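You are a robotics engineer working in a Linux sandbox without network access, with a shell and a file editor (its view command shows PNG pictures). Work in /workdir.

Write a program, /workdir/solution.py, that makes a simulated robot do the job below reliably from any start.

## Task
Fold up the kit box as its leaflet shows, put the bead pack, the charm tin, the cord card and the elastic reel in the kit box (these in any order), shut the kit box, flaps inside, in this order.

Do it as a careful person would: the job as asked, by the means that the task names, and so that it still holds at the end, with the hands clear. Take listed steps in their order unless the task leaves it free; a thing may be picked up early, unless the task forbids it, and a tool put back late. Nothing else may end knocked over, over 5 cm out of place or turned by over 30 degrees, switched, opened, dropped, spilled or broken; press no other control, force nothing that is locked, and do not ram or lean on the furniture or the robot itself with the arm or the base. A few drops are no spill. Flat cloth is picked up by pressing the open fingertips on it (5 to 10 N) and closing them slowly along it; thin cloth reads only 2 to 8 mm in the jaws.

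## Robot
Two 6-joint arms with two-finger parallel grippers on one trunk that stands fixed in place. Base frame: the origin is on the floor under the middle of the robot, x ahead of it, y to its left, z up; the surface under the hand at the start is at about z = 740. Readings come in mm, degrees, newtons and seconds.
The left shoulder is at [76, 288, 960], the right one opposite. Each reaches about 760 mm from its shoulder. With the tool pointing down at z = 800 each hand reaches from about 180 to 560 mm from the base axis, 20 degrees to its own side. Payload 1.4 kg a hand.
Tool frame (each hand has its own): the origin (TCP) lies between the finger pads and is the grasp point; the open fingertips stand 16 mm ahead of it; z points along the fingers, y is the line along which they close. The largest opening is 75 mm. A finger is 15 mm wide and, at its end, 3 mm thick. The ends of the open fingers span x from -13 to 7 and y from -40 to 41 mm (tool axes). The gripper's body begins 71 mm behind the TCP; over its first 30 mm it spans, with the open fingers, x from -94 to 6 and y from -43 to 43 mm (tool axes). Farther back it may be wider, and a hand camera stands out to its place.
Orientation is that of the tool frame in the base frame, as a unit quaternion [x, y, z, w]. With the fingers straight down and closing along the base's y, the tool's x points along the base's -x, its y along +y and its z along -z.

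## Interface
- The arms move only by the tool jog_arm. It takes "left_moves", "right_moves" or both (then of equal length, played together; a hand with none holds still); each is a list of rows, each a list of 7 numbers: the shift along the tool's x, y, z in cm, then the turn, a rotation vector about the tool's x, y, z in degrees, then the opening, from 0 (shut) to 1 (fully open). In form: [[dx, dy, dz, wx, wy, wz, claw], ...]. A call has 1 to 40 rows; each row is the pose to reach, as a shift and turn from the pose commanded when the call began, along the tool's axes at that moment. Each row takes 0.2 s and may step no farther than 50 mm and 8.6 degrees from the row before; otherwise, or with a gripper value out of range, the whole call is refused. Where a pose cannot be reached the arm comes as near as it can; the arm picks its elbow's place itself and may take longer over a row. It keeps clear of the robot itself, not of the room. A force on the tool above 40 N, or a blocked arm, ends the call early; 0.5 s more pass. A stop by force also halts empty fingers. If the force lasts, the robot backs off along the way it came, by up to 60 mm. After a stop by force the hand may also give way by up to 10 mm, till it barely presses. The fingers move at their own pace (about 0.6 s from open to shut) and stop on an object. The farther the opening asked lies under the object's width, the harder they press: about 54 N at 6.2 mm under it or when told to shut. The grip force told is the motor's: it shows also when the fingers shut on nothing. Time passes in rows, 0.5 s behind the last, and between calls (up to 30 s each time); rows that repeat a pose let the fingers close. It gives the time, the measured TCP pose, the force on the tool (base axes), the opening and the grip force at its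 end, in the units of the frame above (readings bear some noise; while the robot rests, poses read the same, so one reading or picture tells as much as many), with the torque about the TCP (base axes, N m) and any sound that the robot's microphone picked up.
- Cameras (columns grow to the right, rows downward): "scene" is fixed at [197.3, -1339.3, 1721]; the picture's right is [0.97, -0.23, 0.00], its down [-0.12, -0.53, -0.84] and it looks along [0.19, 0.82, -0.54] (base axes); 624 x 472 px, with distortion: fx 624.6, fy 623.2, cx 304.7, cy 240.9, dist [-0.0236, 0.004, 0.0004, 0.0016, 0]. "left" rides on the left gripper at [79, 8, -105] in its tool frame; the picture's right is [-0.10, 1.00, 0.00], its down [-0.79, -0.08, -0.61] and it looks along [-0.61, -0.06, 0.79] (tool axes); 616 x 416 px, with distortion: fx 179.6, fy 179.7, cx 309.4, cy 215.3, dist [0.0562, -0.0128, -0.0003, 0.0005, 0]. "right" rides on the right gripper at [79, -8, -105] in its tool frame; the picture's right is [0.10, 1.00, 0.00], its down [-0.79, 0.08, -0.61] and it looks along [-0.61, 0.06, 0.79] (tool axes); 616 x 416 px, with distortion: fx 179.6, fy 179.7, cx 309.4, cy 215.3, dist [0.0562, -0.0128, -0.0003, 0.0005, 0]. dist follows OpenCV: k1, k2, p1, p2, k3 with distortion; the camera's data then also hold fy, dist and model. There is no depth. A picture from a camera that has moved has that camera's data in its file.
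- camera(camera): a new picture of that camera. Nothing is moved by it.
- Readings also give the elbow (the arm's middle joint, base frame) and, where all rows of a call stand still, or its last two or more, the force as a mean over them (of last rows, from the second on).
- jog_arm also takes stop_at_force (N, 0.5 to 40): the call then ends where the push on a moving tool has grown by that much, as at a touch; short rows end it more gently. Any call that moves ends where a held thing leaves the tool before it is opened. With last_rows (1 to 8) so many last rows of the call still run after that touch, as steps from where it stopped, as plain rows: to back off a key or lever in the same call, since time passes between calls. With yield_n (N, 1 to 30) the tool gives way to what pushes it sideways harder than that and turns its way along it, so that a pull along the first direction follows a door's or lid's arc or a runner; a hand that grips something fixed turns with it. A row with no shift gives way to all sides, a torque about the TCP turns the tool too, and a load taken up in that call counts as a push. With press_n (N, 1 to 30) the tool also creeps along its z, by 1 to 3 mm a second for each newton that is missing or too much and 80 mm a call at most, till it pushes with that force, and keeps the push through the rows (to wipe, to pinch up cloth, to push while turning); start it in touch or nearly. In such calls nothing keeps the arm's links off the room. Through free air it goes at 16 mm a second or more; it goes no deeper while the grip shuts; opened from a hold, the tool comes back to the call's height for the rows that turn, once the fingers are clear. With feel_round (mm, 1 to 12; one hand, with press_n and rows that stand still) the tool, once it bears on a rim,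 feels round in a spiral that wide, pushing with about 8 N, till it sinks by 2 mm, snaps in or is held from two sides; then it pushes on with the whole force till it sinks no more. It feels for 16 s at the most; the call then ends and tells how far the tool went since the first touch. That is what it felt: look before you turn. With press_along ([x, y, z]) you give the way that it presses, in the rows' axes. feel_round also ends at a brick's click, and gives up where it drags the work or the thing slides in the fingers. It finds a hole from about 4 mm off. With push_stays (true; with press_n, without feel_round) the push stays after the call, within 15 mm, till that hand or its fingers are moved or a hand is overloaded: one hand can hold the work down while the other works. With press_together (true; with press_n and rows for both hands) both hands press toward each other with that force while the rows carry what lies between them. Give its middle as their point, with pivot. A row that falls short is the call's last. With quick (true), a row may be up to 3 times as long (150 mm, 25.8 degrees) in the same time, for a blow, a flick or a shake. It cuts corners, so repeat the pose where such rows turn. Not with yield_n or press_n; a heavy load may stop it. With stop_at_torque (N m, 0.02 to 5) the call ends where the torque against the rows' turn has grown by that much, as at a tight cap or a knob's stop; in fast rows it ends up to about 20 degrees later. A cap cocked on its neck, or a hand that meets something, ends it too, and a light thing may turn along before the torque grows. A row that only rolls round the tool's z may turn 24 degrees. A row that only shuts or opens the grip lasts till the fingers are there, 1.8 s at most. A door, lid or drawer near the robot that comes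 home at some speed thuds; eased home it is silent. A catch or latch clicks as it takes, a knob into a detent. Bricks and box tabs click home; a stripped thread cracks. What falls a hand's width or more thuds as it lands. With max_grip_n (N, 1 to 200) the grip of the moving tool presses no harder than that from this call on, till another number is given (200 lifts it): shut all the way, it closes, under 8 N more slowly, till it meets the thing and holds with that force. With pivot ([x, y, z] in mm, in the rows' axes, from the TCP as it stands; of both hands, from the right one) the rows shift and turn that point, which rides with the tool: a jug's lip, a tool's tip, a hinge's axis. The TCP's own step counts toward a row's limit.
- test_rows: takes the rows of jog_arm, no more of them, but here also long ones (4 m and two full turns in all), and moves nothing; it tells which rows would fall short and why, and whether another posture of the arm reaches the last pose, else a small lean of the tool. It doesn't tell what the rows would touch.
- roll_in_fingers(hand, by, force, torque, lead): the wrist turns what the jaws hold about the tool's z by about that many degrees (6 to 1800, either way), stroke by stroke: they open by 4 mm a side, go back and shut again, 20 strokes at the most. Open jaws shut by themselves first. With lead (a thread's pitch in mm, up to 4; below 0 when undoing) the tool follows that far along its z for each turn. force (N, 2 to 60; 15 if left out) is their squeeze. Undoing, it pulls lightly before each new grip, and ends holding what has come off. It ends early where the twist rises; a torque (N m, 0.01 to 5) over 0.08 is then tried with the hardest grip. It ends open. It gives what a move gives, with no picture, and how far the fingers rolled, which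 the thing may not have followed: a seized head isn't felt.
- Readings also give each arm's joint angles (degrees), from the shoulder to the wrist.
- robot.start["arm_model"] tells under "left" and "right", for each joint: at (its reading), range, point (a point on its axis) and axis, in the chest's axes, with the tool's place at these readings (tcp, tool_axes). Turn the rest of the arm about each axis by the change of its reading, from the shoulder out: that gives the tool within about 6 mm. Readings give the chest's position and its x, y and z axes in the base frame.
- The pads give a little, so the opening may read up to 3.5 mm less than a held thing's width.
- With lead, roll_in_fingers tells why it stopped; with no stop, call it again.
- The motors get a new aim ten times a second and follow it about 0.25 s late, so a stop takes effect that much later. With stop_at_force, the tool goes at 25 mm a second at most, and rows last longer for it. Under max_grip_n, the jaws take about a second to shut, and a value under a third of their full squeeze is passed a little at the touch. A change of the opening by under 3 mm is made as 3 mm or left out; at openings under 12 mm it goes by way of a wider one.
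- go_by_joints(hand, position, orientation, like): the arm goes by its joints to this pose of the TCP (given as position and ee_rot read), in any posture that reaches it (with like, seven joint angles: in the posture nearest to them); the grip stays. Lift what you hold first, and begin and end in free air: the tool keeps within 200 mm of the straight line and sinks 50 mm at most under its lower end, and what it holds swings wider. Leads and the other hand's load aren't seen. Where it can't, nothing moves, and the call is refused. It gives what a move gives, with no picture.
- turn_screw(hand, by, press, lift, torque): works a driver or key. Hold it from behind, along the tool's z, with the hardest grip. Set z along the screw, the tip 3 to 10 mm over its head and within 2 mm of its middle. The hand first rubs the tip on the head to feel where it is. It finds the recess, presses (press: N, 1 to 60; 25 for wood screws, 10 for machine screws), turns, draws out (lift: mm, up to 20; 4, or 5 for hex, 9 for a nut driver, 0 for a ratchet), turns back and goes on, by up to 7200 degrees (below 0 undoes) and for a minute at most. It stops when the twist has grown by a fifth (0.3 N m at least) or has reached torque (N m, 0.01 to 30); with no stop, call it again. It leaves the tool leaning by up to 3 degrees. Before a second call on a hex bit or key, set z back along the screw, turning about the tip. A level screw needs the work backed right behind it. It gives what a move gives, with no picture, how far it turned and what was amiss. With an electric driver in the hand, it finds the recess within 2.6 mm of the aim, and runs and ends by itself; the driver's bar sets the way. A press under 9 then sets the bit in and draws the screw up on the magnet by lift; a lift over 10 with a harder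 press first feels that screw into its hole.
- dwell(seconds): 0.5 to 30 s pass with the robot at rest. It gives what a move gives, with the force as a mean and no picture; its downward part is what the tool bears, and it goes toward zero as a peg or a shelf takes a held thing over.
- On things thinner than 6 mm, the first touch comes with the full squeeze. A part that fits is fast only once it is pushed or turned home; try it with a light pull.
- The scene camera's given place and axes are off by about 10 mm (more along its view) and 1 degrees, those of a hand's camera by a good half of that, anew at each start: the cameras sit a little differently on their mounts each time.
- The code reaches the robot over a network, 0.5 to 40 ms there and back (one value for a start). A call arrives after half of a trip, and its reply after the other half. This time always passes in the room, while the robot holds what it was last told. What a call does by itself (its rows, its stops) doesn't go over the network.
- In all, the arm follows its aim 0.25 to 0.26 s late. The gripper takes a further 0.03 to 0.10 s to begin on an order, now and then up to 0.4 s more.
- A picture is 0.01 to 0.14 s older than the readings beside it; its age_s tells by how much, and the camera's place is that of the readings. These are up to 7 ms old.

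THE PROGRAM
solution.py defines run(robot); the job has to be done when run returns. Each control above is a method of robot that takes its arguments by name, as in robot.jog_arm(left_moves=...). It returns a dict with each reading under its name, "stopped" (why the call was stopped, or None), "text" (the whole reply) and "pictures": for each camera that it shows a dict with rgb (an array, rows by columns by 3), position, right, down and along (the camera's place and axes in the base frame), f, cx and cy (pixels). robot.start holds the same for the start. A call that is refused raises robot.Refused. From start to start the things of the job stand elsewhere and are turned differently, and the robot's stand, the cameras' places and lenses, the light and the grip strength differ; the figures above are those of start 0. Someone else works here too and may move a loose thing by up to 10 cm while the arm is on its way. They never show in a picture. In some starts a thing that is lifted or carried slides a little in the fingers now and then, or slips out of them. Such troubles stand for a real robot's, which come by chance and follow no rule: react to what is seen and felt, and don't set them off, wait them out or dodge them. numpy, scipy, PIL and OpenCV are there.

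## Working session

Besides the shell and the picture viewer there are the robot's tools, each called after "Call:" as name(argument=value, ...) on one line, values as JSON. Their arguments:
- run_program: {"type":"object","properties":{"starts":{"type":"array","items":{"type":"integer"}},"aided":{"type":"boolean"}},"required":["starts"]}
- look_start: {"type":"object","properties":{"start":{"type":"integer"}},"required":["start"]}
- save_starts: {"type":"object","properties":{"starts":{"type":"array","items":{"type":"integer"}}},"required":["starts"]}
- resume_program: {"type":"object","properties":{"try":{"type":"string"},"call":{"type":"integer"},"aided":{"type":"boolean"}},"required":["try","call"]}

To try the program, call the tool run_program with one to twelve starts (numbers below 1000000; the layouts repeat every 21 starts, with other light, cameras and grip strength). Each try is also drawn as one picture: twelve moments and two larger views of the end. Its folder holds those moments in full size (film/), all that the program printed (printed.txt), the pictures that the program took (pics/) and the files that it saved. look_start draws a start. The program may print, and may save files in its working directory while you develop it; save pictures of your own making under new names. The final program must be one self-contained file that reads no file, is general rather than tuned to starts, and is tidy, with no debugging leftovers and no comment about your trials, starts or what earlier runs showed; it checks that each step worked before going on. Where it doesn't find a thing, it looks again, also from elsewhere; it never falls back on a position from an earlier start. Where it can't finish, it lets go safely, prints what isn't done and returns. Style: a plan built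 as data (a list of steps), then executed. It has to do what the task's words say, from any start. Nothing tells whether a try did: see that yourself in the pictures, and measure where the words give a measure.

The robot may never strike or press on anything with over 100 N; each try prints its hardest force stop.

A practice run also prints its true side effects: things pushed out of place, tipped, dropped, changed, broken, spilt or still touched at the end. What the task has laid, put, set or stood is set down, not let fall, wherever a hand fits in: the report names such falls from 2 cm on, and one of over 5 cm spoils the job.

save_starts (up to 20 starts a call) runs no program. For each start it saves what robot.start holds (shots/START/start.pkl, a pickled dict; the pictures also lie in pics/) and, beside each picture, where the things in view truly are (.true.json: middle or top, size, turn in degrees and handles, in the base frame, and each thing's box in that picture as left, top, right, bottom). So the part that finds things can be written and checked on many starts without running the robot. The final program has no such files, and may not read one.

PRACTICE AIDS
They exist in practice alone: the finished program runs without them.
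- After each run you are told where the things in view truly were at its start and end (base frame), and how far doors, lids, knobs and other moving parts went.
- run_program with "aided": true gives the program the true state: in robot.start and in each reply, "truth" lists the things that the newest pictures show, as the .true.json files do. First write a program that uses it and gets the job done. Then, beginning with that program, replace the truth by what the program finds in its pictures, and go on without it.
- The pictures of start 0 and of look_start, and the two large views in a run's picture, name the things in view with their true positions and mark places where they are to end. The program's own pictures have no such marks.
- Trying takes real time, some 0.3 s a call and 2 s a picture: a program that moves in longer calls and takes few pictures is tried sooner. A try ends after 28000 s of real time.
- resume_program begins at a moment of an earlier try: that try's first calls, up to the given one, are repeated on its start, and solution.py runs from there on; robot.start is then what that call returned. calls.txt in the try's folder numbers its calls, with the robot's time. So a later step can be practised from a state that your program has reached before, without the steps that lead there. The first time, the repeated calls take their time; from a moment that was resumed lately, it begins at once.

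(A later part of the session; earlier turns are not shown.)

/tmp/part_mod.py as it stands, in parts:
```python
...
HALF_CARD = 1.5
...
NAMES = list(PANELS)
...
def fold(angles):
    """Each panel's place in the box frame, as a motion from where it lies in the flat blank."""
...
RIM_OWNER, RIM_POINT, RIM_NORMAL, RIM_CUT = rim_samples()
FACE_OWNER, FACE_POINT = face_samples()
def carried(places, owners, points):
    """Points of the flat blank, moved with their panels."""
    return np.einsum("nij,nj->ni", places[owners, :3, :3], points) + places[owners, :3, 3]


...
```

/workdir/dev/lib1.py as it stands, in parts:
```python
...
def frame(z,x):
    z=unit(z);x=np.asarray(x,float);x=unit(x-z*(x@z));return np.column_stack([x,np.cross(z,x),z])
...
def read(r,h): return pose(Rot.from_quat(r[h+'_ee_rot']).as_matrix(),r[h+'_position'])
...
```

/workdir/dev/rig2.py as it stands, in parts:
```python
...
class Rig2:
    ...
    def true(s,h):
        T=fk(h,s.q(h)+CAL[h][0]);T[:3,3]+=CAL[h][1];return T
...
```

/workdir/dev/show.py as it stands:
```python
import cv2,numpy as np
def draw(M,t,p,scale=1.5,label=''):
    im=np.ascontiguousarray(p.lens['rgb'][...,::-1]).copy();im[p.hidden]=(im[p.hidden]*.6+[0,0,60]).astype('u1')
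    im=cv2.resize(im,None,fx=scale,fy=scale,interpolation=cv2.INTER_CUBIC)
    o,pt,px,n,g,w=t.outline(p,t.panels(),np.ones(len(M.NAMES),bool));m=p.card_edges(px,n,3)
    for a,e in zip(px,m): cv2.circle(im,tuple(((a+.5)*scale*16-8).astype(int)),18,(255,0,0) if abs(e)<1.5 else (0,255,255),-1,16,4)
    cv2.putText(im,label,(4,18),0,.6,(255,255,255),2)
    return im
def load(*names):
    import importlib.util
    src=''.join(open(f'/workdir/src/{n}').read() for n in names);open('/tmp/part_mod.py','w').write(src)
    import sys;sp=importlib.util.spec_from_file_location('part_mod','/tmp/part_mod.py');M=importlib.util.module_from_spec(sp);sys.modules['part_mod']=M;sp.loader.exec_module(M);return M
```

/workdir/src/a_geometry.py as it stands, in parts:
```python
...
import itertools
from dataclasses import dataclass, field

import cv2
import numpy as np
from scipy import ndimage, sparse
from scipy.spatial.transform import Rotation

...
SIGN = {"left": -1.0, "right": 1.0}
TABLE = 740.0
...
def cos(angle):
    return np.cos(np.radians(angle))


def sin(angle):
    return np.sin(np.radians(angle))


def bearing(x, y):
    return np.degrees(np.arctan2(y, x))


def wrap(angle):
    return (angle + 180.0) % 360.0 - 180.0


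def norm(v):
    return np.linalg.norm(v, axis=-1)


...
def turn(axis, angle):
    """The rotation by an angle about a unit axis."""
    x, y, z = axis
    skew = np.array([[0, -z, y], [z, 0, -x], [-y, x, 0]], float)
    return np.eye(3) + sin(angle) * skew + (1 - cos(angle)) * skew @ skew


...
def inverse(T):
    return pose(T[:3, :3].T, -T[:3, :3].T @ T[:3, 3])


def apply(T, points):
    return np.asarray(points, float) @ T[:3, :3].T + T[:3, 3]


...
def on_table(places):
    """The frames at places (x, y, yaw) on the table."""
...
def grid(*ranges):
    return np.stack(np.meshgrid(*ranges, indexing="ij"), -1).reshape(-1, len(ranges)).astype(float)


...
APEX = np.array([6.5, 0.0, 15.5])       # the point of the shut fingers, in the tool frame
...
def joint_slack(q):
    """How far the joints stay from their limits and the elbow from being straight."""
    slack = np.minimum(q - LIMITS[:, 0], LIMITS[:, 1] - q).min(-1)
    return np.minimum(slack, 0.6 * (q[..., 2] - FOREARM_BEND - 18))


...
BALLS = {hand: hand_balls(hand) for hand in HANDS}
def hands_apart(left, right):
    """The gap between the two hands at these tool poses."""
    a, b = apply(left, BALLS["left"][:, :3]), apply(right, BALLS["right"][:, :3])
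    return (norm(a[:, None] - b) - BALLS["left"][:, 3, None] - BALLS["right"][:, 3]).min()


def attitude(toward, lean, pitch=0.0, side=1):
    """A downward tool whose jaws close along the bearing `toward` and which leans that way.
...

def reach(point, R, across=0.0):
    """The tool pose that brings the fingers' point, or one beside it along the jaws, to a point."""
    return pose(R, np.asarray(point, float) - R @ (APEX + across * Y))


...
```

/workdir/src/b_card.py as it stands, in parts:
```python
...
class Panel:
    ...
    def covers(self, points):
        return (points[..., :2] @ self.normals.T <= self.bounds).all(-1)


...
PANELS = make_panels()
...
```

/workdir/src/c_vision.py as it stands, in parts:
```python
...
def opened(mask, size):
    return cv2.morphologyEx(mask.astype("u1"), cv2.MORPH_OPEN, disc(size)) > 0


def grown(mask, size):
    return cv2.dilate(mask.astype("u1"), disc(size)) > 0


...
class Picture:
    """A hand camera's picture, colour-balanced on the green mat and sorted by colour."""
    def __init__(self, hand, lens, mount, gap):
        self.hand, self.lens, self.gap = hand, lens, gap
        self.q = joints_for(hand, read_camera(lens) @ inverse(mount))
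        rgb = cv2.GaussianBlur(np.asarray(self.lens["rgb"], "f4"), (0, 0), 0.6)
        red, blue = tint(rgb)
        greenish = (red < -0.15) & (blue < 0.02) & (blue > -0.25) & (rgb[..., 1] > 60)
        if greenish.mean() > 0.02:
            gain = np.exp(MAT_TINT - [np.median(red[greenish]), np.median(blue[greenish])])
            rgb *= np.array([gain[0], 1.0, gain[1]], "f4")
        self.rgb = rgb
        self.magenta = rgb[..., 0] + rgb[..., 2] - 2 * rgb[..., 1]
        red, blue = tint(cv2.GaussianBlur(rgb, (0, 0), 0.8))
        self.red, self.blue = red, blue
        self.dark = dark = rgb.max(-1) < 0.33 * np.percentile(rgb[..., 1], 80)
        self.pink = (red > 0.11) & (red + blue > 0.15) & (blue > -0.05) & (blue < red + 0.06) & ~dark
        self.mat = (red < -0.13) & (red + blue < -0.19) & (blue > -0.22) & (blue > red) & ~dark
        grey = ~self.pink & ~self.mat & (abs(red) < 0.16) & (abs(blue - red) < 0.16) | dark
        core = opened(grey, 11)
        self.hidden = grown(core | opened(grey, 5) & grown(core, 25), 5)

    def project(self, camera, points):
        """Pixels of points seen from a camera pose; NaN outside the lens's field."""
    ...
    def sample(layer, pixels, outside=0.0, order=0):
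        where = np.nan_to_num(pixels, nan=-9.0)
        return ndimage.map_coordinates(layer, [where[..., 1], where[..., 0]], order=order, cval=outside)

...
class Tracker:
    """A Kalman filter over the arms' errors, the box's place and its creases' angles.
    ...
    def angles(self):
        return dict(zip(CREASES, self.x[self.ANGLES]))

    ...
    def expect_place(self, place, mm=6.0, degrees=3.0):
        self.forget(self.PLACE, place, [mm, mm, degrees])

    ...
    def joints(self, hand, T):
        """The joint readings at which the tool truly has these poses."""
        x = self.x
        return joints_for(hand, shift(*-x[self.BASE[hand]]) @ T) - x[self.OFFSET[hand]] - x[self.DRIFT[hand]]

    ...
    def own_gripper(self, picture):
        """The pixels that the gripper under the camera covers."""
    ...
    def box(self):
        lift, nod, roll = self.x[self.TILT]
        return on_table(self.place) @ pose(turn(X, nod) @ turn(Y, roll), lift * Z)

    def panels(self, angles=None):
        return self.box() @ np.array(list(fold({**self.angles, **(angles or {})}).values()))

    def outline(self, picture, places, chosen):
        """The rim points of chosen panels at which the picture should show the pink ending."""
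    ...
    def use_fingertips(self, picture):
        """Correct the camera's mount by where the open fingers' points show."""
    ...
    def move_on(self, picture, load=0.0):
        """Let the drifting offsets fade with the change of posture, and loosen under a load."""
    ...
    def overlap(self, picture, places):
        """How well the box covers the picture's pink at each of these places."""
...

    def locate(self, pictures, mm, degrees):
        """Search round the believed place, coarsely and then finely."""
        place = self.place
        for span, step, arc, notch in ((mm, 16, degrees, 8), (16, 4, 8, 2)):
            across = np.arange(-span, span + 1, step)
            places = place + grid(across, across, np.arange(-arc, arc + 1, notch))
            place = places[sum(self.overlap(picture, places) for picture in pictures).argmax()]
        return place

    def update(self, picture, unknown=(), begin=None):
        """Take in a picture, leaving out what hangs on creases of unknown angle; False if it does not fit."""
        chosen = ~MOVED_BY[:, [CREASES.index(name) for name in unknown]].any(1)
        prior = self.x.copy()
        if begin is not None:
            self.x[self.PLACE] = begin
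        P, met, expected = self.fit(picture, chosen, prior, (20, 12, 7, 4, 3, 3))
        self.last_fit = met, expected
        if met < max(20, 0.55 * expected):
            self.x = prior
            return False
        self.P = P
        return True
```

```bash
cd /workdir && cat > src/e_scene.py <<'E'
# ---------------------------------------------------------------- the table and the goods

LEAFLET_HEIGHT = 320.0


@dataclass
class Thing:
    """A flat block, or a disc if it is as long as it is wide."""
    length: float
    width: float
    height: float
    coloured: float         # the length of the part that has its colour
    colour: object = None   # tells its pixels by their tint
    slot: tuple = None      # its place in the box

    @property
    def round(self):
        return self.length == self.width

    def distance(self, points, place, length):
        """How far points lie outside its outline."""
        local = (points[..., :2] - place[:2]) @ turn(Z, place[2])[:2, :2]
        if self.round:
            return norm(local) - self.width / 2
        beyond = abs(local) - (length / 2, self.width / 2)
        return norm(np.maximum(beyond, 0)) + np.minimum(beyond.max(-1), 0)

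    def match(self, votes, points, yaws):
        """The place at which its outline best parts high votes within from low ones without, and how well."""
        cell = points[1, 0, 0] - points[0, 0, 0]
        count = int((np.hypot(self.length, self.width) / 2 + 10) / cell)
        across, scores = cell * np.arange(-count, count + 1), []
        for yaw in yaws:
            beyond = self.distance(grid(across, across), (0, 0, yaw), self.coloured).reshape(len(across), -1)
            inside = np.clip(0.5 - beyond / cell, 0, 1)
            around = (1 - inside) * (beyond < 9)
            stencil = (inside / inside.sum() - around / around.sum()) / 2
            scores.append(cv2.filter2D(votes, -1, stencil, borderType=cv2.BORDER_CONSTANT))
        score = np.max(scores)
        k, i, j = np.median(np.argwhere(np.array(scores) >= score - 0.004), 0).round().astype(int)
        return np.array([*points[i, j, :2], yaws[k]]), score


BOARD = Thing(290, 100, 6, 290)
GOODS = {
    "bead pack": Thing(58, 30, 17, 56, lambda r, b: (r > 0.08) & (b > 0.03) & (abs(b - r + 0.01) < 0.1), (-42, 24)),
    "cord card": Thing(62, 32, 17, 46, lambda r, b: (r > 0.3) & (b < -0.08) & (r + b > 0.12), (42, 24)),
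    "charm tin": Thing(43, 43, 17, 43, lambda r, b: (abs(r + 0.045) < 0.08) & (abs(b - 0.05) < 0.1), (-42, -19)),
    "elastic reel": Thing(46, 46, 16, 46, lambda r, b: (b > 0.28) & (b > r + 0.1), (42, -19)),
}


def patch(low, high, cell, height=0.0):
    """A grid of points at a height over the table."""
    xs, ys = (np.arange(a, b, cell) for a, b in zip(low, high))
    return grid(xs, ys, [TABLE + height]).reshape(len(xs), len(ys), 3)


def from_above(tracker, pictures, masks, points, heights=(0.0,)):
    """Votes from -1 to 1 on whether masks show over points at all these heights; 0 where nothing is seen."""
    total, count = 0.0, 1e-9
    for picture, mask in zip(pictures, masks):
        camera, layer = tracker.camera(picture), np.where(tracker.own_gripper(picture), np.nan, 2.0 * mask - 1)
        values = np.min([picture.sample(layer, picture.project(camera, points + z * Z), np.nan, 1) for z in heights], 0)
        weights = np.isfinite(values) * (200 / norm(points - camera[:3, 3])) ** 3
        total, count = total + weights * np.nan_to_num(values), count + weights
    return total / count * (count > 0.02)


def find_good(tracker, pictures, good, low, high, foot):
    """The place (x, y, yaw) of a good that stands at a height within a rectangle, or None."""
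    masks = [opened(good.colour(p.red, p.blue) & ~tracker.own_gripper(p), 3) for p in pictures]
    masks, yaws = [~opened(~mask, 15) for mask in masks], np.arange(0, 180, 15.0)
    for cell in (2.0, 1.0):
        points = patch(low, high, cell, foot)
        votes = from_above(tracker, pictures, masks, points, (3.0, good.height))
        place, score = good.match(votes, points, [0.0] if good.round else yaws)
        low, high, yaws = place[:2] - 50, place[:2] + 50, place[2] + np.arange(-14, 15, 2.0)
    find_good.score = score
    return place if score > 0.42 else None


class Table:
    """The mat, and how far points stay from what lies on it and stands round it."""

    def __init__(self, tracker, pictures):
        points = patch((100, -600), (1000, 800), 4.0)
        local = apply(inverse(tracker.box()), points)
        blank = grown(np.any([panel.covers(local) for panel in PANELS.values()], 0), 7)
        votes = from_above(tracker, pictures, [p.mat for p in pictures], points)
        mat = opened(votes > 0, 3)
        parts = ndimage.label(mat | blank)[0]
        mat &= parts == parts[blank].max()
        xs, ys = points[mat.sum(1) > 20, 0, 0], points[0, mat.sum(0) > 12, 1]
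        self.low, self.high = np.array([xs[0], ys[0]]), np.array([xs[-1], ys[-1]])
        inside = ((points[..., :2] > self.low) & (points[..., :2] < self.high)).all(-1)
        self.board = BOARD.match(np.where(inside & ~blank, -votes, -1.0), points, np.arange(0, 180, 3.0))[0]
        self.goods = {}

    def foot(self, place):
        """How high over the table a good stands at a place."""
        return BOARD.height * (BOARD.distance(place, self.board, BOARD.length) < 0)

    def from_edge(self, points):
        """How far points lie within the table's near and right edges."""
        return (points[..., :2] - self.low).min(-1) + 15

    def room(self, points, but=None):
        """The distance of points from the board, the goods, and the leaflet and tools behind the mat."""
        solids = [(BOARD.distance(points, self.board, BOARD.length), BOARD.height),
                  ((self.high + (-30, 70) - points[..., :2]).min(-1), LEAFLET_HEIGHT)]
        for name, place in self.goods.items():
            if name != but:
                good = GOODS[name]
                solids.append((good.distance(points, place, good.length), self.foot(place) + good.height))
        aside = np.array([solid[0] for solid in solids])
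        above = np.array([points[..., 2] - TABLE - solid[1] for solid in solids])
        return np.where((aside > 0) & (above > 0), np.hypot(aside, above), np.maximum(aside, above)).min(0)


E
python3 - <<'E'
p='/workdir/src/c_vision.py';s=open(p).read()
s=s.replace("        self.dark = dark = rgb.max(-1) <","        dark = rgb.max(-1) <")
a=s.index("    def locate(self");b=s.index("    def update(self")
s=s[:a]+'''    def candidates(self, pictures, mm, degrees):
        """Places round the believed one at which the box could lie, the likeliest first."""
        def scored(centre, span, step, arc, notch):
            across = np.arange(-span, span + 1, step)
            places = centre + grid(across, across, np.arange(-arc, arc + 1, notch))
            return places[np.argsort(-sum(self.overlap(picture, places) for picture in pictures))]

        places = scored(self.place, mm, 16, degrees, 8)
        for _ in range(4):
            if len(places):
                yield scored(places[0], 16, 4, 8, 2)[0]
                places = places[(abs(wrap(places[:, 2] - places[0, 2])) > 30) | (norm(places - places[0]) > 60)]

'''+s[b:]
open(p,'w').write(s)
E
cat > dev/t_tab.py <<'E'
import sys,pickle,json,time,copy;sys.path.insert(0,'dev')
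from show import *
M=load('a_geometry.py','b_card.py','c_vision.py','d_motion.py','e_scene.py');np.set_printoptions(precision=2,suppress=True,linewidth=200)
def things(s):
    d={}
    for c in('scene','left','right'):
        for t in json.load(open(f'shots/{s}/pics/000_{c}.true.json'))['things']: d[t['name']]=t
    return d
def calib(s):
    L=pickle.load(open(f'runs/045_start{-s}/log.pkl','rb')) if s<0 else [pickle.load(open(f'shots/{s}/start.pkl','rb'))];t=M.Tracker(L[0])
    P=[M.Picture(h,L[0]['pictures'][h],t.mounts[h],75) for h in M.HANDS]+[M.Picture(l[0],l[1],t.mounts[l[0]],75) for l in L[1:]]
    t.x[t.PLACE]=450,100,0
    for p in P: t.use_fingertips(p)
    for k,c in enumerate(t.candidates(P[:2],192,180)):
        u=copy.deepcopy(t);u.expect_place(c,60,20);ok=[]
        for i,p in enumerate(P): u.move_on(p);ok.append(u.update(p,begin=next(u.candidates([p],48,16)) if i<2 else None))
        if np.mean(ok)>.7: return u,P,k
    return u,P,9
if __name__=='__main__':
  out={}
  for s in [-1,-3,-7]+list(range(20)):
    t0=time.time();t,P,k=calib(s)
    T=things(abs(s));b=T['kit box'];G=M.on_table(t.place)@M.inverse(M.on_table([*b['centre'][:2],b['yaw']]))
    tab=M.Table(t,P);r=[]
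    for n,g in M.GOODS.items():
        f=M.find_good(t,P,g,tab.low,tab.high,6);c=M.apply(G,T[n]['centre']);y=T[n]['yaw']+t.place[2]-b['yaw'];tab.goods[n]=np.r_[c[:2],y]
        r.append('%.2f:'%M.find_good.score+('-' if f is None else '%.0f,%.0f'%tuple(f[:2]-c[:2])+('' if g.round else '/%.0f'%((f[2]-y+90)%180-90))))
    c=np.mean(list(tab.goods.values()),0)
    print(s,k,(t.place-[*b['centre'][:2],b['yaw']]).round(),(tab.board-c)[:2].round(),round((tab.board[2]-y)%180-90),*r,'%.0f'%(time.time()-t0));out[s]=(t.__dict__,tab.__dict__)
  pickle.dump(out,open('dev/tabs.pkl','wb'))
E
python3 dev/t_tab.py
```

```text
-1 0 [-8. -1.  0.] [2. 6.] 1 0.76:-1,2/1 0.72:1,3/-0 0.84:3,2 0.70:-2,2 3
-3 0 [ 0. 11.  2.] [-5.  7.] 0 0.81:-0,2/0 0.74:-1,0/0 0.80:1,0 0.86:-2,2 3
-7 0 [-1. -1.  0.] [-2.  3.] 1 0.67:-1,3/-3 0.54:-0,-0/1 0.60:3,2 0.85:-1,1 3
0 0 [ 2. -6. -1.] [6. 4.] 0 0.86:2,-3/-2 0.64:0,-3/0 0.73:6,-2 0.89:1,-1 1
1 0 [-3. -3. -1.] [-4.  4.] -1 0.82:-1,2/-1 0.62:-1,2/1 0.78:1,2 0.85:-1,1 1
2 0 [ 2. -2. -2.] [ 2. -0.] 1 0.88:2,0/1 0.71:2,0/0 0.85:3,1 0.89:2,0 1
3 0 [-7.  2.  2.] [-4.  4.] 0 0.71:1,-0/0 0.55:-0,0/2 0.58:2,2 0.92:-1,3 1
4 0 [  9. -13.  -1.] [-4. -5.] -7 0.63:-2,1/-1 0.59:-2,-4/-1 0.63:-0,2 0.71:-3,-0 1
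5 0 [ 8. -5. -2.] [3. 2.] -3 0.82:-2,2/-1 0.55:-1,1/5 0.76:-0,3 0.26:- 1
6 0 [12. -1. -0.] [2. 2.] 1 0.72:1,3/1 0.49:1,2/-6 0.73:5,1 0.75:2,1 1
7 0 [4. 0. 0.] [-5.  2.] 1 0.86:1,1/-1 0.53:-1,-0/-4 0.58:6,-0 0.89:0,-0 1
8 1 [3. 1. 1.] [-10.  -1.] -2 0.66:-0,3/-1 0.32:- 0.57:6,7 0.25:- 1
9 0 [-1. -1.  1.] [-5.  1.] 2 0.84:-3,1/1 0.56:-3,0/-3 0.66:1,-0 0.77:-3,-2 1
10 0 [ 3. -2. -0.] [-1.  2.] 1 0.84:0,0/1 0.58:-1,1/-1 0.73:2,1 0.76:0,1 1
11 0 [ 2. -4.  1.] [-7.  1.] -2 0.85:-5,3/-2 0.54:-4,3/-0 0.80:-0,3 0.79:-4,2 1
12 0 [ 4. -6. -1.] [-3.  1.] -3 0.86:1,1/-2 0.61:0,1/2 0.68:5,3 0.73:-0,-2 1
13 0 [-5. -2.  1.] [-3. -1.] -1 0.81:-0,0/-1 0.52:-2,-1/4 0.73:0,2 0.85:-1,1 1
14 0 [-9. -9. -1.] [ 4. 10.] 1 0.75:0,6/2 0.58:-2,5/-6 0.76:2,8 0.84:-2,6 1
15 0 [ 0. -3.  0.] [6. 4.] 1 0.68:-0,-1/3 0.55:-1,-1/3 0.56:6,-1 0.89:-1,0 1
16 2 [-14.   0.  -1.] [2. 1.] 2 0.66:3,2/2 0.63:2,-1/4 0.70:4,1 0.90:2,2 2
17 0 [ 10. -11.  -3.] [-9. -5.] -3 0.40:- 0.54:-3,-1/-1 0.73:5,1 0.81:-3,1 1
18 1 [-6. -3. -1.] [-3.  4.] 1 0.84:-1,-2/0 0.63:-2,-1/-2 0.72:3,-0 0.87:-1,0 1
19 1 [-11.  -9.  -0.] [-0. -4.] -3 0.86:1,-1/0 0.49:3,-10/-9 0.80:4,2 0.74:1,-1 1
```

```bash
cd /workdir; for r in 026 027 028 029; do echo "== $r"; grep -v '^\[' runs/${r}_start19/printed.txt | sed -e 's/lfe=.*lbe=[0-9]*//' | cut -c1-170 | head -34; done
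```

```text
== 026
lifted t200 l tip [-100.5   15.3   43.4] e [-1.5  0.7 -0.4] F [ 2.4 -1.4 -1.9] g 2 r tip [   9.6 -169.8    6. ] e [-0.4 -0.8 -1.8] F [-3.6 -2.6  4.1] g 0 | rfe=84  rlw=1 
lowered t203 l tip [-105.1   13.    19.4] e [-6.1  1.4 -0.6] F [-5.4  5.2  7. ] g 2 r tip [   9.5 -138.1    8.1] e [-0.5  2.9  1.3] F [-2.1 -2.7 -1. ] g 0 | iw=5 wt=6 fw=
wall aim25 got26 off[2.3 0.8 0.6] f2.5 g0 fw=17 wt=8 iw=7 rs=80 [0.6 0.3 2. ]
wall aim39 got38 off[ 2.5  0.6 -0.4] f2.1 g0 fw=28 wt=9 iw=7 rs=80 [0.6 0.3 1. ]
wall aim51 got50 off[0.3 0.1 0.8] f2.7 g0 fw=40 wt=8 iw=7 rs=80 [0.4 0.3 4. ]
wall aim63 got65 off[-1.4 -1.   0.5] f3.1 g0 fw=55 wt=8 iw=7 rs=80 [0.3 0.4 3. ]
wall aim78 got79 off[-1.7 -0.8  0.9] f2.8 g0 fw=70 wt=8 iw=7 rs=80 [0.2 0.4 3. ]
wall aim90 got91 off[-1.4  0.  -0. ] f2.7 g0 fw=82 wt=8 iw=6 rs=80 [0.1 0.4 1. ]
== wall up t211 | iw=6 wt=8 fw=82 rfe=88  rlw=1 | [0.1 0.4 1. ] -10.0 
roll aim105 got107 off[-5.5 -0.  -0.4] f4.0 g0 fw=89 wt=7 iw=6 rs=80 [0.1 0.5 1. ]
roll aim121 got118 off[-5.5 -1.4 -4.1] f3.9 g25 fw=91 wt=11 iw=9 rs=80 [0.1 0.5 1. ]
roll aim132 got129 off[-6.3 -1.1 -1.8] f4.5 g39 fw=91 wt=17 iw=12 rs=80 [0.1 0.4 1. ]
roll aim143 got141 off[-6.4  0.1  0.1] f5.1 g50 fw=91 wt=28 iw=13 rs=80 [-0.   0.2  1. ]
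roll aim155 got159 off[-6.3 -0.4 -0.3] f5.6 g50 fw=91 wt=45 iw=13 rs=80 [-0.1  0.2  1. ]
roll aim173 got177 off[-6.4 -1.3 -0.1] f5.2 g43 fw=91 wt=59 iw=15 rs=82 [-0.1 -0.   1. ]
roll aim191 got204 off[-7.  -8.6  1.9] f4.8 g39 fw=82 wt=94 iw=14 rs=90 [-0.2 -0.4  1. ]
roll aim218 got209 off[ -7.3 -11.1   3.7] f3.5 g36 fw=82 wt=93 iw=17 rs=90 [ 0.2 -0.2  1. ]
roll aim223 got210 off[ -7.5 -11.5   4. ] f4.3 g34 fw=82 wt=92 iw=18 rs=90 [0.2 0.1 1. ]
roll aim224 got211 off[ -7.4 -12.1   4.4] f5.5 g34 fw=82 wt=92 iw=19 rs=90 [0.1 0.  1. ]
roll aim225 got214 off[ -7.6 -12.4   5.4] f6.6 g34 fw=82 wt=91 iw=20 rs=90 [ 0.  -0.1  1. ]
roll aim228 got216 off[ -6.9 -12.8   6. ] f7.5 g32 fw=82 wt=91 iw=21 rs=90 [ 0.1 -0.3  1. ]
roll aim230 got220 off[ -6.1 -12.8   7.2] f8.4 g31 fw=82 wt=89 iw=25 rs=90 [-0.3  0.1  1. ]
roll aim234 got248 off[-5.6 -5.4  8.6] f9.2 g29 fw=87 wt=81 iw=69 rs=90 [-0.  -0.8  1. ]
== rolled t224 | iw=70 wt=83 fw=88 rfe=89  rlw=1 | [-0.  -0.8  1. ] -10.0 
squeezed t226 r tip [ 14.7 -60.6  16.4] e [ 0.8 -0.6  0.4] F [ 3.8  4.4 -0.2] g 8 | iw=111 wt=69 fw=90 rfe=90  rlw=1 | [ 1.9 -0.4  2. ] -10.0 
== squeezed t226 | iw=111 wt=69 fw=90 rfe=90  rlw=1 | [ 1.9 -0.4  2. ] -10.0 
opened t228 r tip [ 16.9 -57.5  16.9] e [3.  2.5 0.9] F [ 1.4  3.2 -0.6] g 37 | iw=84 wt=67 fw=87 rfe=89  rlw=1 | [ 1.9 -0.4  1. ] -10.0 
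== 027
sq20 t226 r tip [ 11.7 -59.2  15.9] e [-2.2 -3.2 -9.2] F [1.6 3.3 3.9] g 20 | iw=85 wt=77 fw=88 rfe=89  rlw=1 | [ 1.  -1.8  1. ] -10.0 
1.0
sq15 t228 r tip [ 12.1 -60.8  12.6] e [-1.7 -2.3 -9.4] F [0.7 1.  2.8] g 15 | iw=96 wt=74 fw=89 rfe=90  rlw=1 | [ 1.  -1.8  1. ] -10.0 
1.0
sq12 t230 r tip [ 11.1 -63.4   7.5] e [ -2.8  -3.4 -13.5] F [0.3 2.5 3.7] g 12 | iw=108 wt=70 fw=90 rfe=90  rlw=1 | [ 1.  -1.8  1. ] -10.0 
1.1
sq12 t231 r tip [  9.1 -64.3   1. ] e [ -4.7  -4.3 -17. ] F [-2.2 -1.4 10.7] g 12 | iw=108 wt=70 fw=90 rfe=90  rlw=1 | [ 1.  -1.8  1. ] -10.0 
0.6
N8 t233 r tip [  8.6 -64.    0.5] e [ -5.3  -2.5 -15.6] F [ 2.   3.6 14. ] g 9 | iw=108 wt=72 fw=90 rfe=90  rlw=1 | [ 1.  -1.8  1. ] -10.0 
37.5
N15 t234 r tip [  6.3 -65.3  -3. ] e [ -7.6  -3.8 -16. ] F [-0.7 -0.4 23.2] g 9 | iw=108 wt=72 fw=90 rfe=90  rlw=1 | [ 1.  -1.8  1. ] -10.0 
37.8
N30 t236 r tip [  4.6 -66.6  -6.5] e [ -9.3  -5.1 -17.5] F [ 0.1  3.7 27.7] g 9 | iw=108 wt=72 fw=90 rfe=90  rlw=1 | [ 1.  -1.8  1. ] -10.0 
37.6
opened t239 r tip [ 16.2 -65.6  17.6] e [ 2.3 -4.1 -3.4] F [ 1.  -0.4 -3.7] g 38 | iw=105 wt=73 fw=90 rfe=90  rlw=1 | [ 1.  -1.8  2. ] -10.0 
== 028
press4 t244 r tip [ 29.6 -70.6  29.7] e [  5.8 -10.6 -17.3] F [1.4 5.9 1.6] g 12 | iw=117 wt=55 fw=90 rfe=90  rlw=1 | [  8.2 -11.8   6. ] -11.0 3
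press8 t245 r tip [ 28.8 -70.8  28.5] e [  5.  -10.8 -18.6] F [1.6 4.9 4.4] g 12 | iw=118 wt=55 fw=90 rfe=90  rlw=1 | [  7.2 -11.9   6. ] -11.0 3
press14 t246 r tip [ 27.4 -70.5  25.2] e [  3.5 -10.5 -21.8] F [3.6 6.3 8.8] g 12 | iw=118 wt=54 fw=90 rfe=90  rlw=1 | [  7.2 -11.9   4. ] -11.0 2
press22 t248 r tip [ 27.  -71.7  19.6] e [  3.1 -11.7 -27.5] F [ 2.2  4.3 17.2] g 12 | iw=117 wt=54 fw=90 rfe=90  rlw=1 | [  7.2 -11.9   2. ] -11.0 
press30 t249 r tip [ 24.1 -74.3  15.9] e [  0.3 -14.3 -31.2] F [ 1.5  4.5 25.7] g 12 | iw=117 wt=54 fw=90 rfe=90  rlw=1 | [  7.2 -11.9   2. ] -11.0 
clock: 249.0
left_position: [309.3, 106.7, 775.7]
left_ee_rot: [-0.627, 0.778, -0.028, -0.004]
left_wrist_force: [-2.9, -2.1, 18.1]
left_mean force: [-2.58, -2.72, 17.56]
left_torque: [0.02, 0.12, -0.11]
left_finger_gap: 2.0
left_grasp_force: 58.6
left_joint angles: [29.2, 22.6, 0.0, 130.0, 24.7, 88.4, 107.1]
left_elbow: [166.0, 241.0, 1203.9]
right_position: [401.1, 25.0, 780.9]
right_ee_rot: [0.075, 0.975, 0.123, 0.167]
right_wrist_force: [2.3, 4.2, 25.7]
right_mean force: [2.75, 4.3, 25.35]
right_torque: [-1.21, 0.91, -0.58]
right_finger_gap: 11.9
right_grasp_force: 57.8
right_joint angles: [40.9, 41.0, 0.0, 97.8, 17.4, 93.6, 48.9]
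right_elbow: [206.0, -173.1, 1158.9]
right joints allow a turn about the tool's z of: [70.0, -170.0]
chest position: [-0.4, -0.0, 960.1]
chest axes: [[1.0, 0.0, 0.0005], [0.0, 1.0, 0.0], [-0.0005, 0.0, 1.0]] ['stopped', 'text', 'clock', 'left_position', 'left_ee_rot', 'left_wrist_force', 'left_mean force',
off t250 | iw=123 wt=52 fw=90 rfe=90  llw=1 rlw=1 | [ 12.2 -23.2  12. ] -14.0 5
== 029
free t245 r tip [ 17.7 -64.   18.1] e [ 4.4 -4.4 -2.9] F [ 0.3 -0.9 -2.6] g 38 | iw=105 wt=73 fw=90 rfe=90  rlw=1 | [ 0. -0.  2.] -10.0 
press3 t250 r tip [ 12.1 -62.8  46.6] e [-1.8 -2.3 -1.5] F [-2.7 -3.8  4.7] g 0 | iw=104 wt=75 fw=90 rfe=90  rlw=1 | [ 0. -0.  2.] -10.0 
press7 t251 r tip [ 11.9 -62.8  45.3] e [-2.  -2.3 -2.8] F [-0.6 -0.2 10.6] g 0 | iw=101 wt=77 fw=90 rfe=90  rlw=1 | [ 0. -0.  2.] -10.0 
  !! ['heard: click, click']
press14 t252 r tip [ 10.9 -63.2  43.3] e [-2.9 -2.7 -4.8] F [-0.6  0.3 16.7] g 0 | iw=98 wt=81 fw=90 rfe=90  rlw=1 | [ 0. -0.  2.] -10.0 
press22 t254 r tip [  9.3 -63.7  40.6] e [-4.5 -3.2 -7.4] F [-2.  -2.4 24.6] g 0 | iw=98 wt=81 fw=90 rfe=90  rlw=1 | [ 0. -0.  2.] -10.0 
press30 t255 r tip [  5.9 -65.9  33.5] e [ -7.9  -5.4 -14.5] F [-1.5 -0.2 30.8] g 0 | iw=98 wt=81 fw=91 rfe=90  rlw=1 | [ 0. -0.  2.] -10.0 
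off t256 | iw=98 wt=81 fw=89 rfe=90  rlw=1 | [ 0. -0.  2.] -10.0 
later t277 | iw=98 wt=81 fw=89 rfe=90  rlw=1 | [ 0. -0.  2.] -10.0 
```

```bash
cd /workdir && for r in 035 042 043; do echo "== $r"; cut -c1-170 runs/${r}_start19/printed.txt | head -19; done
```

```text
== 035
holder tip [-55.9 331.6 239. ] R [ -3.  -51.5  40.1] fw=91 rs=89 ls=90 rbe=90 bw=15 lbe=88 llw=92 rlw=90 l=27 lf=104 [0. 0. 1.] -9.0 0
  BODY left x 396 z 15
behind tip [ -2.8 159.   39. ] R [ -2.7 -51.7  40. ] fw=91 rs=89 ls=90 rbe=90 bw=15 lbe=88 llw=92 rlw=90 l=26 lf=103 [0. 0. 1.] -9.0 0
  BODY left x 392 z 22
push 30 32 tip [ -0.1 130.   68.7] R [ -3.6 -50.8  40. ] fw=91 rs=89 ls=90 rbe=90 bw=28 lbe=88 llw=92 rlw=90 l=37 lf=103 [0. 0. 1.] -9.0 0
push 45 36 tip [ -1.2 106.1  83.5] R [ -3.6 -50.8  40. ] fw=91 rs=89 ls=90 rbe=90 bw=37 lbe=88 llw=92 rlw=90 l=49 lf=103 [0. 0. 1.] -9.0 0
push 60 40 tip [-1.4 80.5 90.7] R [ -3.6 -50.8  40. ] fw=91 rs=89 ls=90 rbe=90 bw=50 lbe=88 llw=92 rlw=90 l=54 lf=103 [0. 0. 1.] -9.0 0
push 75 42 tip [-1.4 54.  89.4] R [ -3.6 -50.7  40. ] fw=91 rs=89 ls=90 rbe=90 bw=67 lbe=88 llw=92 rlw=90 l=54 lf=103 [0. 0. 1.] -9.0 0
push 88 42 tip [-1.8 33.  84.9] R [ -3.6 -50.7  40. ] fw=91 rs=89 ls=90 rbe=90 bw=82 lbe=89 llw=92 rlw=90 l=52 lf=103 [0. 0. 1.] -9.0 0
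push 91 50 tip [-2.  19.9 77.7] R [ -3.6 -50.7  40. ] fw=91 rs=89 ls=90 rbe=90 bw=91 lbe=90 llw=92 rlw=90 l=52 lf=103 [0. 0. 1.] -9.0 0
push 91 58 tip [-2.2 15.7 72.2] R [ -3.6 -50.6  40. ] fw=91 rs=89 ls=90 rbe=90 bw=91 lbe=90 llw=92 rlw=90 l=60 lf=103 [0. 0. 1.] -9.0 0
push 91 66 tip [-2.  11.8 65. ] R [ -3.5 -50.6  40. ] fw=91 rs=89 ls=90 rbe=90 bw=91 lbe=90 llw=92 rlw=90 l=69 lf=103 [0. 0. 1.] -9.0 0
push 91 72 tip [-2.  11.5 64.3] R [ -3.5 -50.7  39.9] fw=91 rs=89 ls=90 rbe=91 bw=91 lbe=91 llw=92 rlw=90 l=69 lf=103 [0. 0. 1.] -9.0 0
== entering t434 | iw=97 wt=82 fw=91 rfe=90 lfe=90 rs=89 ls=90 rbe=91 bw=91 lbe=91 llw=92 rlw=90 l=69 lf=103 | [0. 0. 1.] -9.0 
backstop tip [-2.4  1.9 62.8] R [  1.  -78.8  16.4] fw=89 rs=89 ls=90 rbe=90 bw=91 lbe=90 llw=92 rlw=90 l=72 lf=102 [ -0.1 -12.2   1. ] -11.0 0
push 78 tip [-2.8  0.1 51.7] R [  1.  -78.8  16.5] fw=89 rs=89 ls=90 rbe=90 bw=91 lbe=90 llw=92 rlw=90 l=86 lf=102 [ -0.1 -12.2   1. ] -11.0 0
push 84 tip [-3.  -0.2 46.6] R [  1.  -78.7  16.5] fw=89 rs=89 ls=90 rbe=90 bw=91 lbe=90 llw=92 rlw=90 l=92 lf=102 [ -0.1 -12.2   1. ] -11.0 0
push 90 tip [-2.6 -1.4 45.2] R [  1.1 -78.6  16.5] fw=89 rs=89 ls=90 rbe=90 bw=91 lbe=90 llw=92 rlw=90 l=93 lf=102 [ -0.1 -12.2   1. ] -11.0 0
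press 7 tip [-2.6 -0.4 44.1] R [  1.1 -78.5  16.4] fw=89 rs=89 ls=90 rbe=90 bw=91 lbe=90 llw=92 rlw=90 l=93 lf=102 [ -0.1 -12.2   1. ] -11.0 0
== 042
eased w10 L [-1.  21.1 65.8] R [  4.4 -46.8  40.7] [ 0.1 -0.8 -2.2] [0. 0. 0.] bw=91 l=65 lf=48 [2. 0.] 1.0 
lifted w22 L [-1.2 20.9 66.2] R [  5.3 -50.   51.9] [ 0.1 -0.8 -2.2] [0.1 0.8 3.2] bw=91 l=65 lf=46 [2. 0.] 0.0 
left it w34 L [-1.4 20.9 66.7] R [   6.8 -100.8   73.3] [ 0.1 -0.8 -2.2] [0.1 0.8 3.2] bw=91 l=64 lf=44 [2. 0.] 0.0 
behind w55 L [-3.5 17.8 63.7] R [ 11.  -92.6  59.9] [ 0.1 -0.2 -3.1] [-0.5 -0.8  2.6] bw=91 l=69 lf=44 [1. 0.] 1.0 
== behind t425 | iw=99 wt=80 fw=89 rfe=90 lfe=90 rs=89 ls=90 rbe=90 bw=91 lbe=90 llw=92 rlw=90 l=69 lf=44 | [1. 0. 1.] 1.0 
sweep -78 w64 L [-3.4 18.2 63.5] R [  9.  -80.7  57.9] [ 0.1 -0.  -3.3] [-0.6 -0.4  3.3] bw=91 l=69 lf=44 [1. 0.] 1.0 
sweep -72 w71 L [-3.1 18.8 63.4] R [  8.8 -78.2  56.3] [ 0.1  0.  -3.4] [-0.7  0.6  3.7] bw=90 l=69 lf=46 [1. 0.] 0.0 
sweep -66 w79 L [-2.7 21.  64.3] R [  8.5 -73.4  54.2] [ 0.1 -0.2 -3.6] [-0.8  1.8  3.9] bw=89 l=69 lf=56 [1. 0.] 0.0 
sweep -60 w88 L [-3.7 21.8 64.9] R [  8.3 -65.9  53.3] [ 0.1 -0.6 -3.7] [-0.9  2.8  3.7] bw=87 l=69 lf=68 [1. 0.] 0.0 
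sweep -55 w96 L [-3.7 22.  65.1] R [  8.1 -61.2  50.7] [ 0.1 -1.  -3.9] [-0.9  3.7  4. ] bw=86 l=69 lf=77 [1. 0.] 0.0 
sweep -53 w103 L [-3.8 21.9 65.1] R [  8.2 -59.7  50.3] [ 0.1 -1.3 -4.1] [-1.   4.8  4.3] bw=86 l=69 lf=80 [1. 0.] 0.0 
sweep -53 w111 L [-4.  21.9 66.1] R [  7.9 -56.   51.1] [ 0.2 -1.7 -4.5] [-1.1  5.2  4.3] bw=87 l=67 lf=86 [0. 0.] 0.0 
sweep -53 w117 L [-3.9 22.1 66.3] R [  8.  -54.6  52. ] [ 0.2 -2.2 -5.2] [-1.1  5.5  4.1] bw=87 l=67 lf=88 [0. 0.] 0.0 
== 043
further w15 L [-3.8 22.9 66.4] R [  7.6 -51.2  53.1] [-0.  -3.5 -9.1] [-0.6  6.7  4. ] bw=87 l=66 lf=93 [0. 0.] 0.0 
down 17 w20 L [-4.1 21.3 65.5] R [  6.8 -52.7  51.9] [ -0.   -4.  -10.9] [-0.3  6.9  4.3] bw=88 l=66 lf=93 [0. 0.] 0.0 
down 13 w24 L [-4.3 18.6 64. ] R [  5.7 -53.4  50.2] [ -0.   -4.  -13.3] [-0.   7.3  5. ] bw=91 l=64 lf=97 [-1.  0.] 0.0 
down 10 w30 L [-6.8 19.  53.3] R [  0.7 -49.4  51. ] [  0.1  -4.3 -13.1] [0.6 6.9 5.5] bw=88 l=81 lf=96 [-2.  2.] 1.0 
down 10 w37 L [-7.  21.4 48.4] R [ -0.2 -47.2  52.3] [  0.3  -5.  -11.6] [1.2 6.1 5.7] bw=87 l=89 lf=90 [-2.  4.] 1.0 
== in t440 | iw=99 wt=80 fw=89 rfe=90 lfe=90 rs=89 ls=90 rbe=90 bw=87 lbe=89 llw=92 rlw=89 l=89 lf=90 | [-2.  4.  1.] 1.0 
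back w43 L [-7.  20.8 43.9] R [ 22.7 -64.8  70.4] [  0.3  -5.  -11.6] [ 0.5 -1.5  1.3] bw=87 l=94 lf=85 [-2.  4.] 1.0 
  HANDS CLOSE (np.float64(-2.357603926809979), (np.int64(8), np.int64(5)))
down 3 w47 L [-7.8 16.9 42. ] R [ 22.7 -64.9  70.3] [ 0.6 -5.  -9.7] [ 0.5 -1.5  1.3] bw=91 l=93 lf=88 [-2.  4.] 1.0 
  HANDS CLOSE (np.float64(-11.343209744369581), (np.int64(8), np.int64(5)))
pressed w53 L [-7.5 17.7 41. ] R [ 22.6 -65.9  69.9] [  0.  -3. -13.] [ 0.5 -1.5  1.3] bw=91 l=93 lf=88 [-2.  4.] 1.0 
  HANDS CLOSE (np.float64(-11.343209744369581), (np.int64(8), np.int64(5)))
  HANDS CLOSE (np.float64(4.947124670080882), (np.int64(8), np.int64(5)))
left off w62 L [ -8.6  16.2 110.9] R [ 22.7 -66.   69.9] [0. 0. 0.] [ 0.5 -1.5  1.3] bw=87 l=96 lf=84 [-2.  4.] 1.0 
later w75 L [ -8.2  15.8 111.4] R [ 22.7 -66.2  70. ] [0. 0. 0.] [ 0.5 -1.5  1.3] bw=87 l=96 lf=84 [-2.  4.] 1.0 
== end t451 | iw=99 wt=80 fw=89 rfe=90 lfe=90 rs=90 ls=90 rbe=90 bw=87 lbe=89 llw=92 rlw=89 l=96 lf=84 | [-2.  4.  1.] 1.0 
```

```bash
cd /workdir && python3 - <<'E'
p='src/a_geometry.py';s=open(p).read()
s=s.replace("from dataclasses import dataclass, field\n","from dataclasses import dataclass, field\nfrom functools import partial\n")
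s=s.replace('''def reach(point''','''def facing(camera, pitch=0.0):
    """A downward tool with its camera toward a bearing."""
    return attitude(camera - 90, 0.0, pitch)


def reach(point''')
open(p,'w').write(s)
p='src/e_scene.py';s=open(p).read()
s=s.replace("(-42, 24)","(-42, 26)").replace("(42, 24)","(42, 26)").replace("42, -19)","42, -20)")
open(p,'w').write(s)
E
cat > src/f_planner.py <<'E'
# ---------------------------------------------------------------- choosing how and where to work

ENOUGH, AMPLE = 4.0, 11.0       # margins, in degrees of a joint or mm of room
TRUNK = 185.0                   # the robot's body ends behind this x


@dataclass(eq=False)
class Part:
    """One way for a hand to do its part of a step: a function that gives its poses, and the telling ones."""
    hand: str
    stroke: object
    poses: np.ndarray
    cost: float = 0.0
    gap: float = 0.0


def parts(hand, stroke, keys, *options, gap=0.0):
    """A part for each choice of the stroke's leading arguments; values that are listed later cost more."""
    found = []
    for choice in itertools.product(*map(enumerate, options)):
        ranks, values = zip(*choice)
        bound = partial(stroke, *values)
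        found.append(Part(hand, bound, np.array([bound(*key) for key in keys]), 0.4 * sum(ranks), gap))
    return found


def card_points(angles, without=()):
    """Points on the card in the box frame, but for some panels."""
    owners, points = np.r_[RIM_OWNER, FACE_OWNER], np.vstack([RIM_POINT, FACE_POINT])
    keep = ~np.isin(owners, [NAMES.index(name) for name in without])
    return carried(np.array(list(fold(angles).values())), owners[keep], points[keep])


def clear_of(points, options, room=3.0):
    """Those parts in which the hand stays off the table and off those points that stand up from it."""
    def gap_to(part, T):
        local, balls = apply(inverse(T), points[points[:, 2] > 8]), BALLS[part.hand][:-3]
        x, y, back = local[:, 0], abs(local[:, 1]), APEX[2] - local[:, 2]
        fingers = np.max([x - 7, 0.73 * (-x - 0.93 * back), y - part.gap / 2 - 3 - 0.23 * back, -back, back - 87], 0)
        body = norm(local[:, None] - balls[:, :3]) - balls[:, 3]
        return np.r_[fingers, body.ravel(), apply(T, balls[:, :3])[:, 2] - balls[:, 3]].min()

    return [part for part in options if min(gap_to(part, T) for T in part.poses) > room]


def pairs(firsts, seconds, room=12.0):
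    """Those pairs of parts in which the two hands stay apart."""
    def apart(a, b):
        left, right = (a, b) if a.hand == "left" else (b, a)
        return min(hands_apart(*poses) for poses in zip(*np.broadcast_arrays(left.poses, right.poses)))

    return [(a, b) for a in firsts for b in seconds if apart(a, b) > room]


class Planner:
    """Rates teams of parts at places of the box, and finds the way to a better place."""
    STEP = np.array([15.0, 15.0, 7.5])

    def __init__(self, tracker, table):
        self.tracker, self.table = tracker, table

    def margin(self, part, frames, but=None):
        """How far a part stays from the arm's limits and from knocking into things, at each frame."""
        T = frames[:, None] @ part.poses
        margin = joint_slack(self.tracker.joints(part.hand, T)).min(1)
        T, balls = T[margin > -5], np.vstack([BALLS[part.hand], [*APEX, 5]])
        centres = balls[:, :3] @ T[..., :3, :3].swapaxes(-1, -2) + T[..., None, :3, 3]
        room = np.minimum(self.table.room(centres, but), centres[..., 0] - TRUNK) - balls[:, 3]
        tips = centres[..., -1, :]
        support = np.where(tips[..., 2] < TABLE + 4, self.table.from_edge(tips) - 10, AMPLE)
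        margin[margin > -5] = np.minimum(margin[margin > -5], np.minimum(room.min(-1), support).min(-1))
        return np.minimum(margin, AMPLE) - part.cost

    def rate(self, teams, places):
        """The margin of each team at each place."""
        frames = on_table(np.reshape(places, (-1, 3)))
        margins = {part: self.margin(part, frames) for part in {part for team in teams for part in team}}
        return np.array([np.min([margins[part] for part in team], 0) - 0.05 * sum(part.cost for part in team)
                         for team in teams], "f4")

    def choose(self, teams):
        """The best team where the box is now, and its margin."""
        margins = self.rate(teams, self.tracker.place)[:, 0]
        return teams[margins.argmax()], margins.max()

    def freedom(self, places):
        """How far the box stays from things, and its floor from tipping over the table's edge."""
        frames = on_table(places)
        outline = carried(np.array(list(fold(self.tracker.angles).values())), RIM_OWNER, RIM_POINT)[RIM_CUT][::5]
        world = np.vstack([outline, grid((-96, 96), (-64, 64), [0])]) @ frames[:, :3, :3].swapaxes(1, 2)
        world += frames[:, None, :3, 3]
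        return np.minimum(self.table.room(world).min(1) * 1.5, self.table.from_edge(world[:, -4:]).min(1) + 15)

    def route(self, grips, coming):
        """Places along which to slide the box, by any of these grips, to where the coming steps' teams can work."""
        here = self.tracker.place
        first, last = (np.round((np.array(end) - here) / self.STEP) for end in ((320, -90, -150), (620, 430, 75)))
        ranges = [np.arange(min(a, 0), max(b, 0) + 1) for a, b in zip(first, last)]
        cells = grid(*ranges)
        places, start = here + cells * self.STEP, np.flatnonzero(~cells.any(1))[0]
        freedom = self.freedom(places)
        nodes = np.flatnonzero(freedom > min(freedom[start], 6) - 3)
        nodes = nodes[(self.rate(grips, places[nodes]).max(0) > 1) | (nodes == start)]
        places, freedom, start = places[nodes], freedom[nodes], np.searchsorted(nodes, start)
        a, b = cKDTree(cells[nodes]).query_pairs(1.8, output_type="ndarray").T
        toll = 1 + np.square(np.maximum(22 - freedom, 0) / 8)
        lengths = norm((places[a] - places[b]) * (1, 1, 3)) * (toll[a] + toll[b]) / 2
        costs, before = sparse.csgraph.dijkstra(sparse.coo_matrix((lengths, (a, b)), (len(nodes),) * 2),
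                                                False, start, True)
        goals = np.flatnonzero(np.isfinite(costs) & (freedom > min(10, freedom[np.isfinite(costs)].max() - 1)))
        margin = self.rate(coming[0], places[goals]).max(0)
        keep = margin >= min(ENOUGH + 3, margin.max() - 1)
        goals, margin = goals[keep], margin[keep]
        for teams in coming[1:]:
            joint = np.minimum(margin, self.rate(teams, places[goals]).max(0))
            if joint.max() < ENOUGH + 2:
                break
            goals, margin = goals[joint >= ENOUGH + 2], joint[joint >= ENOUGH + 2]
        path = [goals[np.argmax(50 * margin + 4 * np.minimum(freedom[goals], 30) - costs[goals])]]
        while path[-1] != start:
            path.append(before[path[-1]])
        path = places[path[::-1]]
        path[1:-1] = (path[:-2] + 2 * path[1:-1] + path[2:]) / 4
        return path

    def leg(self, grips, path):
        """The grip that gets farthest along a path, and that much of the path."""
        margins = np.minimum.accumulate(self.rate(grips, path), 1)
        count = max((margins > min(0.5, margins[:, 1].max() - 0.5)).sum(1).max(), 2)
        return grips[margins[:, count - 1].argmax()], path[:count]


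E
cat > src/g_strokes.py <<'E'
# ---------------------------------------------------------------- the hands' poses, in the box frame

OUTWARD = {"left": 180.0, "right": 0.0}     # the bearing of each hand's own side of the box


def pressing(point, toward, lean, pitch, side, height=0.0):
    """Shut fingers over a point of the flat card."""
    return reach([*point, HALF_CARD + height], attitude(toward, lean, pitch, side))


def holders(hand, points, toward):
    return parts(hand, pressing, [()], points, (toward, toward + 40, toward - 40), (32, 18), (10, 32), (1, -1))


def radial(name, angle):
    return cos(angle) * PANELS[name].outward + sin(angle) * Z


def at_panel(name, along, pitch, side, angle, radius, lean):
    """Shut fingers behind a panel that stands at an angle, leaning outward over its crease."""
    panel = PANELS[name]
    point = panel.hinge + along * panel.axis + radius * radial(name, angle) - HALF_CARD * radial(name, angle + 90)
    return reach(point, attitude(bearing(*panel.outward[:2]), lean, pitch, side))


def at_back_ear(hand, lean, roll, pitch, angle, radius=39.0):
    """Shut fingers behind a back ear: low at first, so that the side does not lean in, then higher."""
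    s, height = SIGN[hand], np.interp(angle, [25, 90], [13, 30])
    camera = 270 - s * np.interp(angle, [0, 150], [roll, 0])
    point = np.array([s * (96.5 + 0.1 * height - radius * sin(angle)), 61 + radius * cos(angle), height])
    R = turn(Y, s * lean) @ facing(camera, pitch)
    return reach(point + APEX[0] * R[:, 0], R)


def on_front_ear(hand, begin, pitch, angle):
    """Fingers astride a front ear, with the camera toward its crease from the angle `begin` on."""
    s = SIGN[hand]
    point = (s * (100 - 36 * sin(angle)), -61 - 36 * cos(angle), 27)
    return reach(point, facing(90 - s * max(angle, begin), pitch))


def on_side(hand, camera, along, pitch, out=0.0):
    """Fingers astride a side that stands."""
    return reach((SIGN[hand] * (96.5 + out), along, 19), facing(camera, pitch))


def front_contact(along, stage):
    """Where and which way to push the inner wall: up to stage 90 the front rises, then it rolls in."""
    wall, roll = min(stage, 90), max(stage - 90, 0)
    ahead = partial(radial, "front wall")
    way = ahead(stage + 90)
    point = (along, -64, HALF_CARD) + 43 * ahead(wall) + 7 * ahead(wall + roll / 2)
    return point + np.interp(wall, [10, 70], [24, 31]) * ahead(stage) - np.interp(wall, [10, 55], [15, 3]) * way, way


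def front_lean(stage):
    return np.interp(stage, [50, 90, 135, 180, 225], [50, 35, 30, 15, 0])


def front_gap(stage):
    """The opening that keeps the outer finger behind the front wall while the inner one rolls."""
    span = (front_contact(0, stage)[0][1] + 66) / cos(front_lean(stage)) + max(180 - stage, 0) / 2
    gap = min(1.2 * (stage - 100), span)
    return gap if gap > 12 else 0.0


def at_front(along, pitch, stage):
    R = turn(Y, -pitch * np.clip((stage - 50) / 80, 0, 1)) @ attitude(270, front_lean(stage), 0, -1)
    return reach(front_contact(along, stage)[0] + 2.5 * R[:, 0], R, front_gap(stage) / 2 + HALF_CARD)


def on_lid(pitch, side, wall, lid, radius, lean, off=0.0):
    """Shut fingers on the lid's outer face, or off it, while the back wall and the lid stand at these angles."""
    point = apply(fold({"back wall": wall, "lid": lid})["lid"], (0, 107 + radius, -off))
    return reach(point, attitude(90, lean, pitch, side))


def before_box(pitch, side, y, z, lean):
    """Shut fingers that lean away from the box's front."""
    return reach((0, y, z), attitude(270, lean, pitch, side))


def grasp(camera, pitch, point=(0, 0), foot=0.0):
    """Fingers round a good that stands at a point."""
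    offset = 9 * sin(pitch - 21) * np.array([cos(camera), sin(camera)])
    return reach([*(point - offset), foot + 3.5], facing(camera, pitch))


def side_grips():
    """Ways to slide the box by its left side."""
    return [(part,) for part in parts("left", on_side, [()], ["left"], (270, 90), (10, -15), (10, -15, 30))]


def flat_grips():
    """Ways to slide the flat blank under two fingertips, pressed on its ears or wings."""
    spots = [np.array([s * x, y]) for s in (-1, 1) for x, y in ((118, -86), (118, 86), (108, 178))]
    teams = []
    for toward in range(0, 360, 45):
        lefts, rights = ([parts(hand, pressing, [()], [spot], [way], [12], [24], [side])[0] for spot in spots]
                         for hand, way, side in (("left", toward, 1), ("right", toward + 180, -1)))
        teams += [(lefts[i], rights[j]) for i, j in itertools.permutations(range(len(spots)), 2)
                  if (spots[i] - spots[j]) @ (cos(toward), sin(toward)) > 130]
    return teams


E
sed -i 's/^from scipy.spatial.transform import Rotation/from scipy.spatial import cKDTree\nfrom scipy.spatial.transform import Rotation/' src/a_geometry.py
```

```text
(no output)
```

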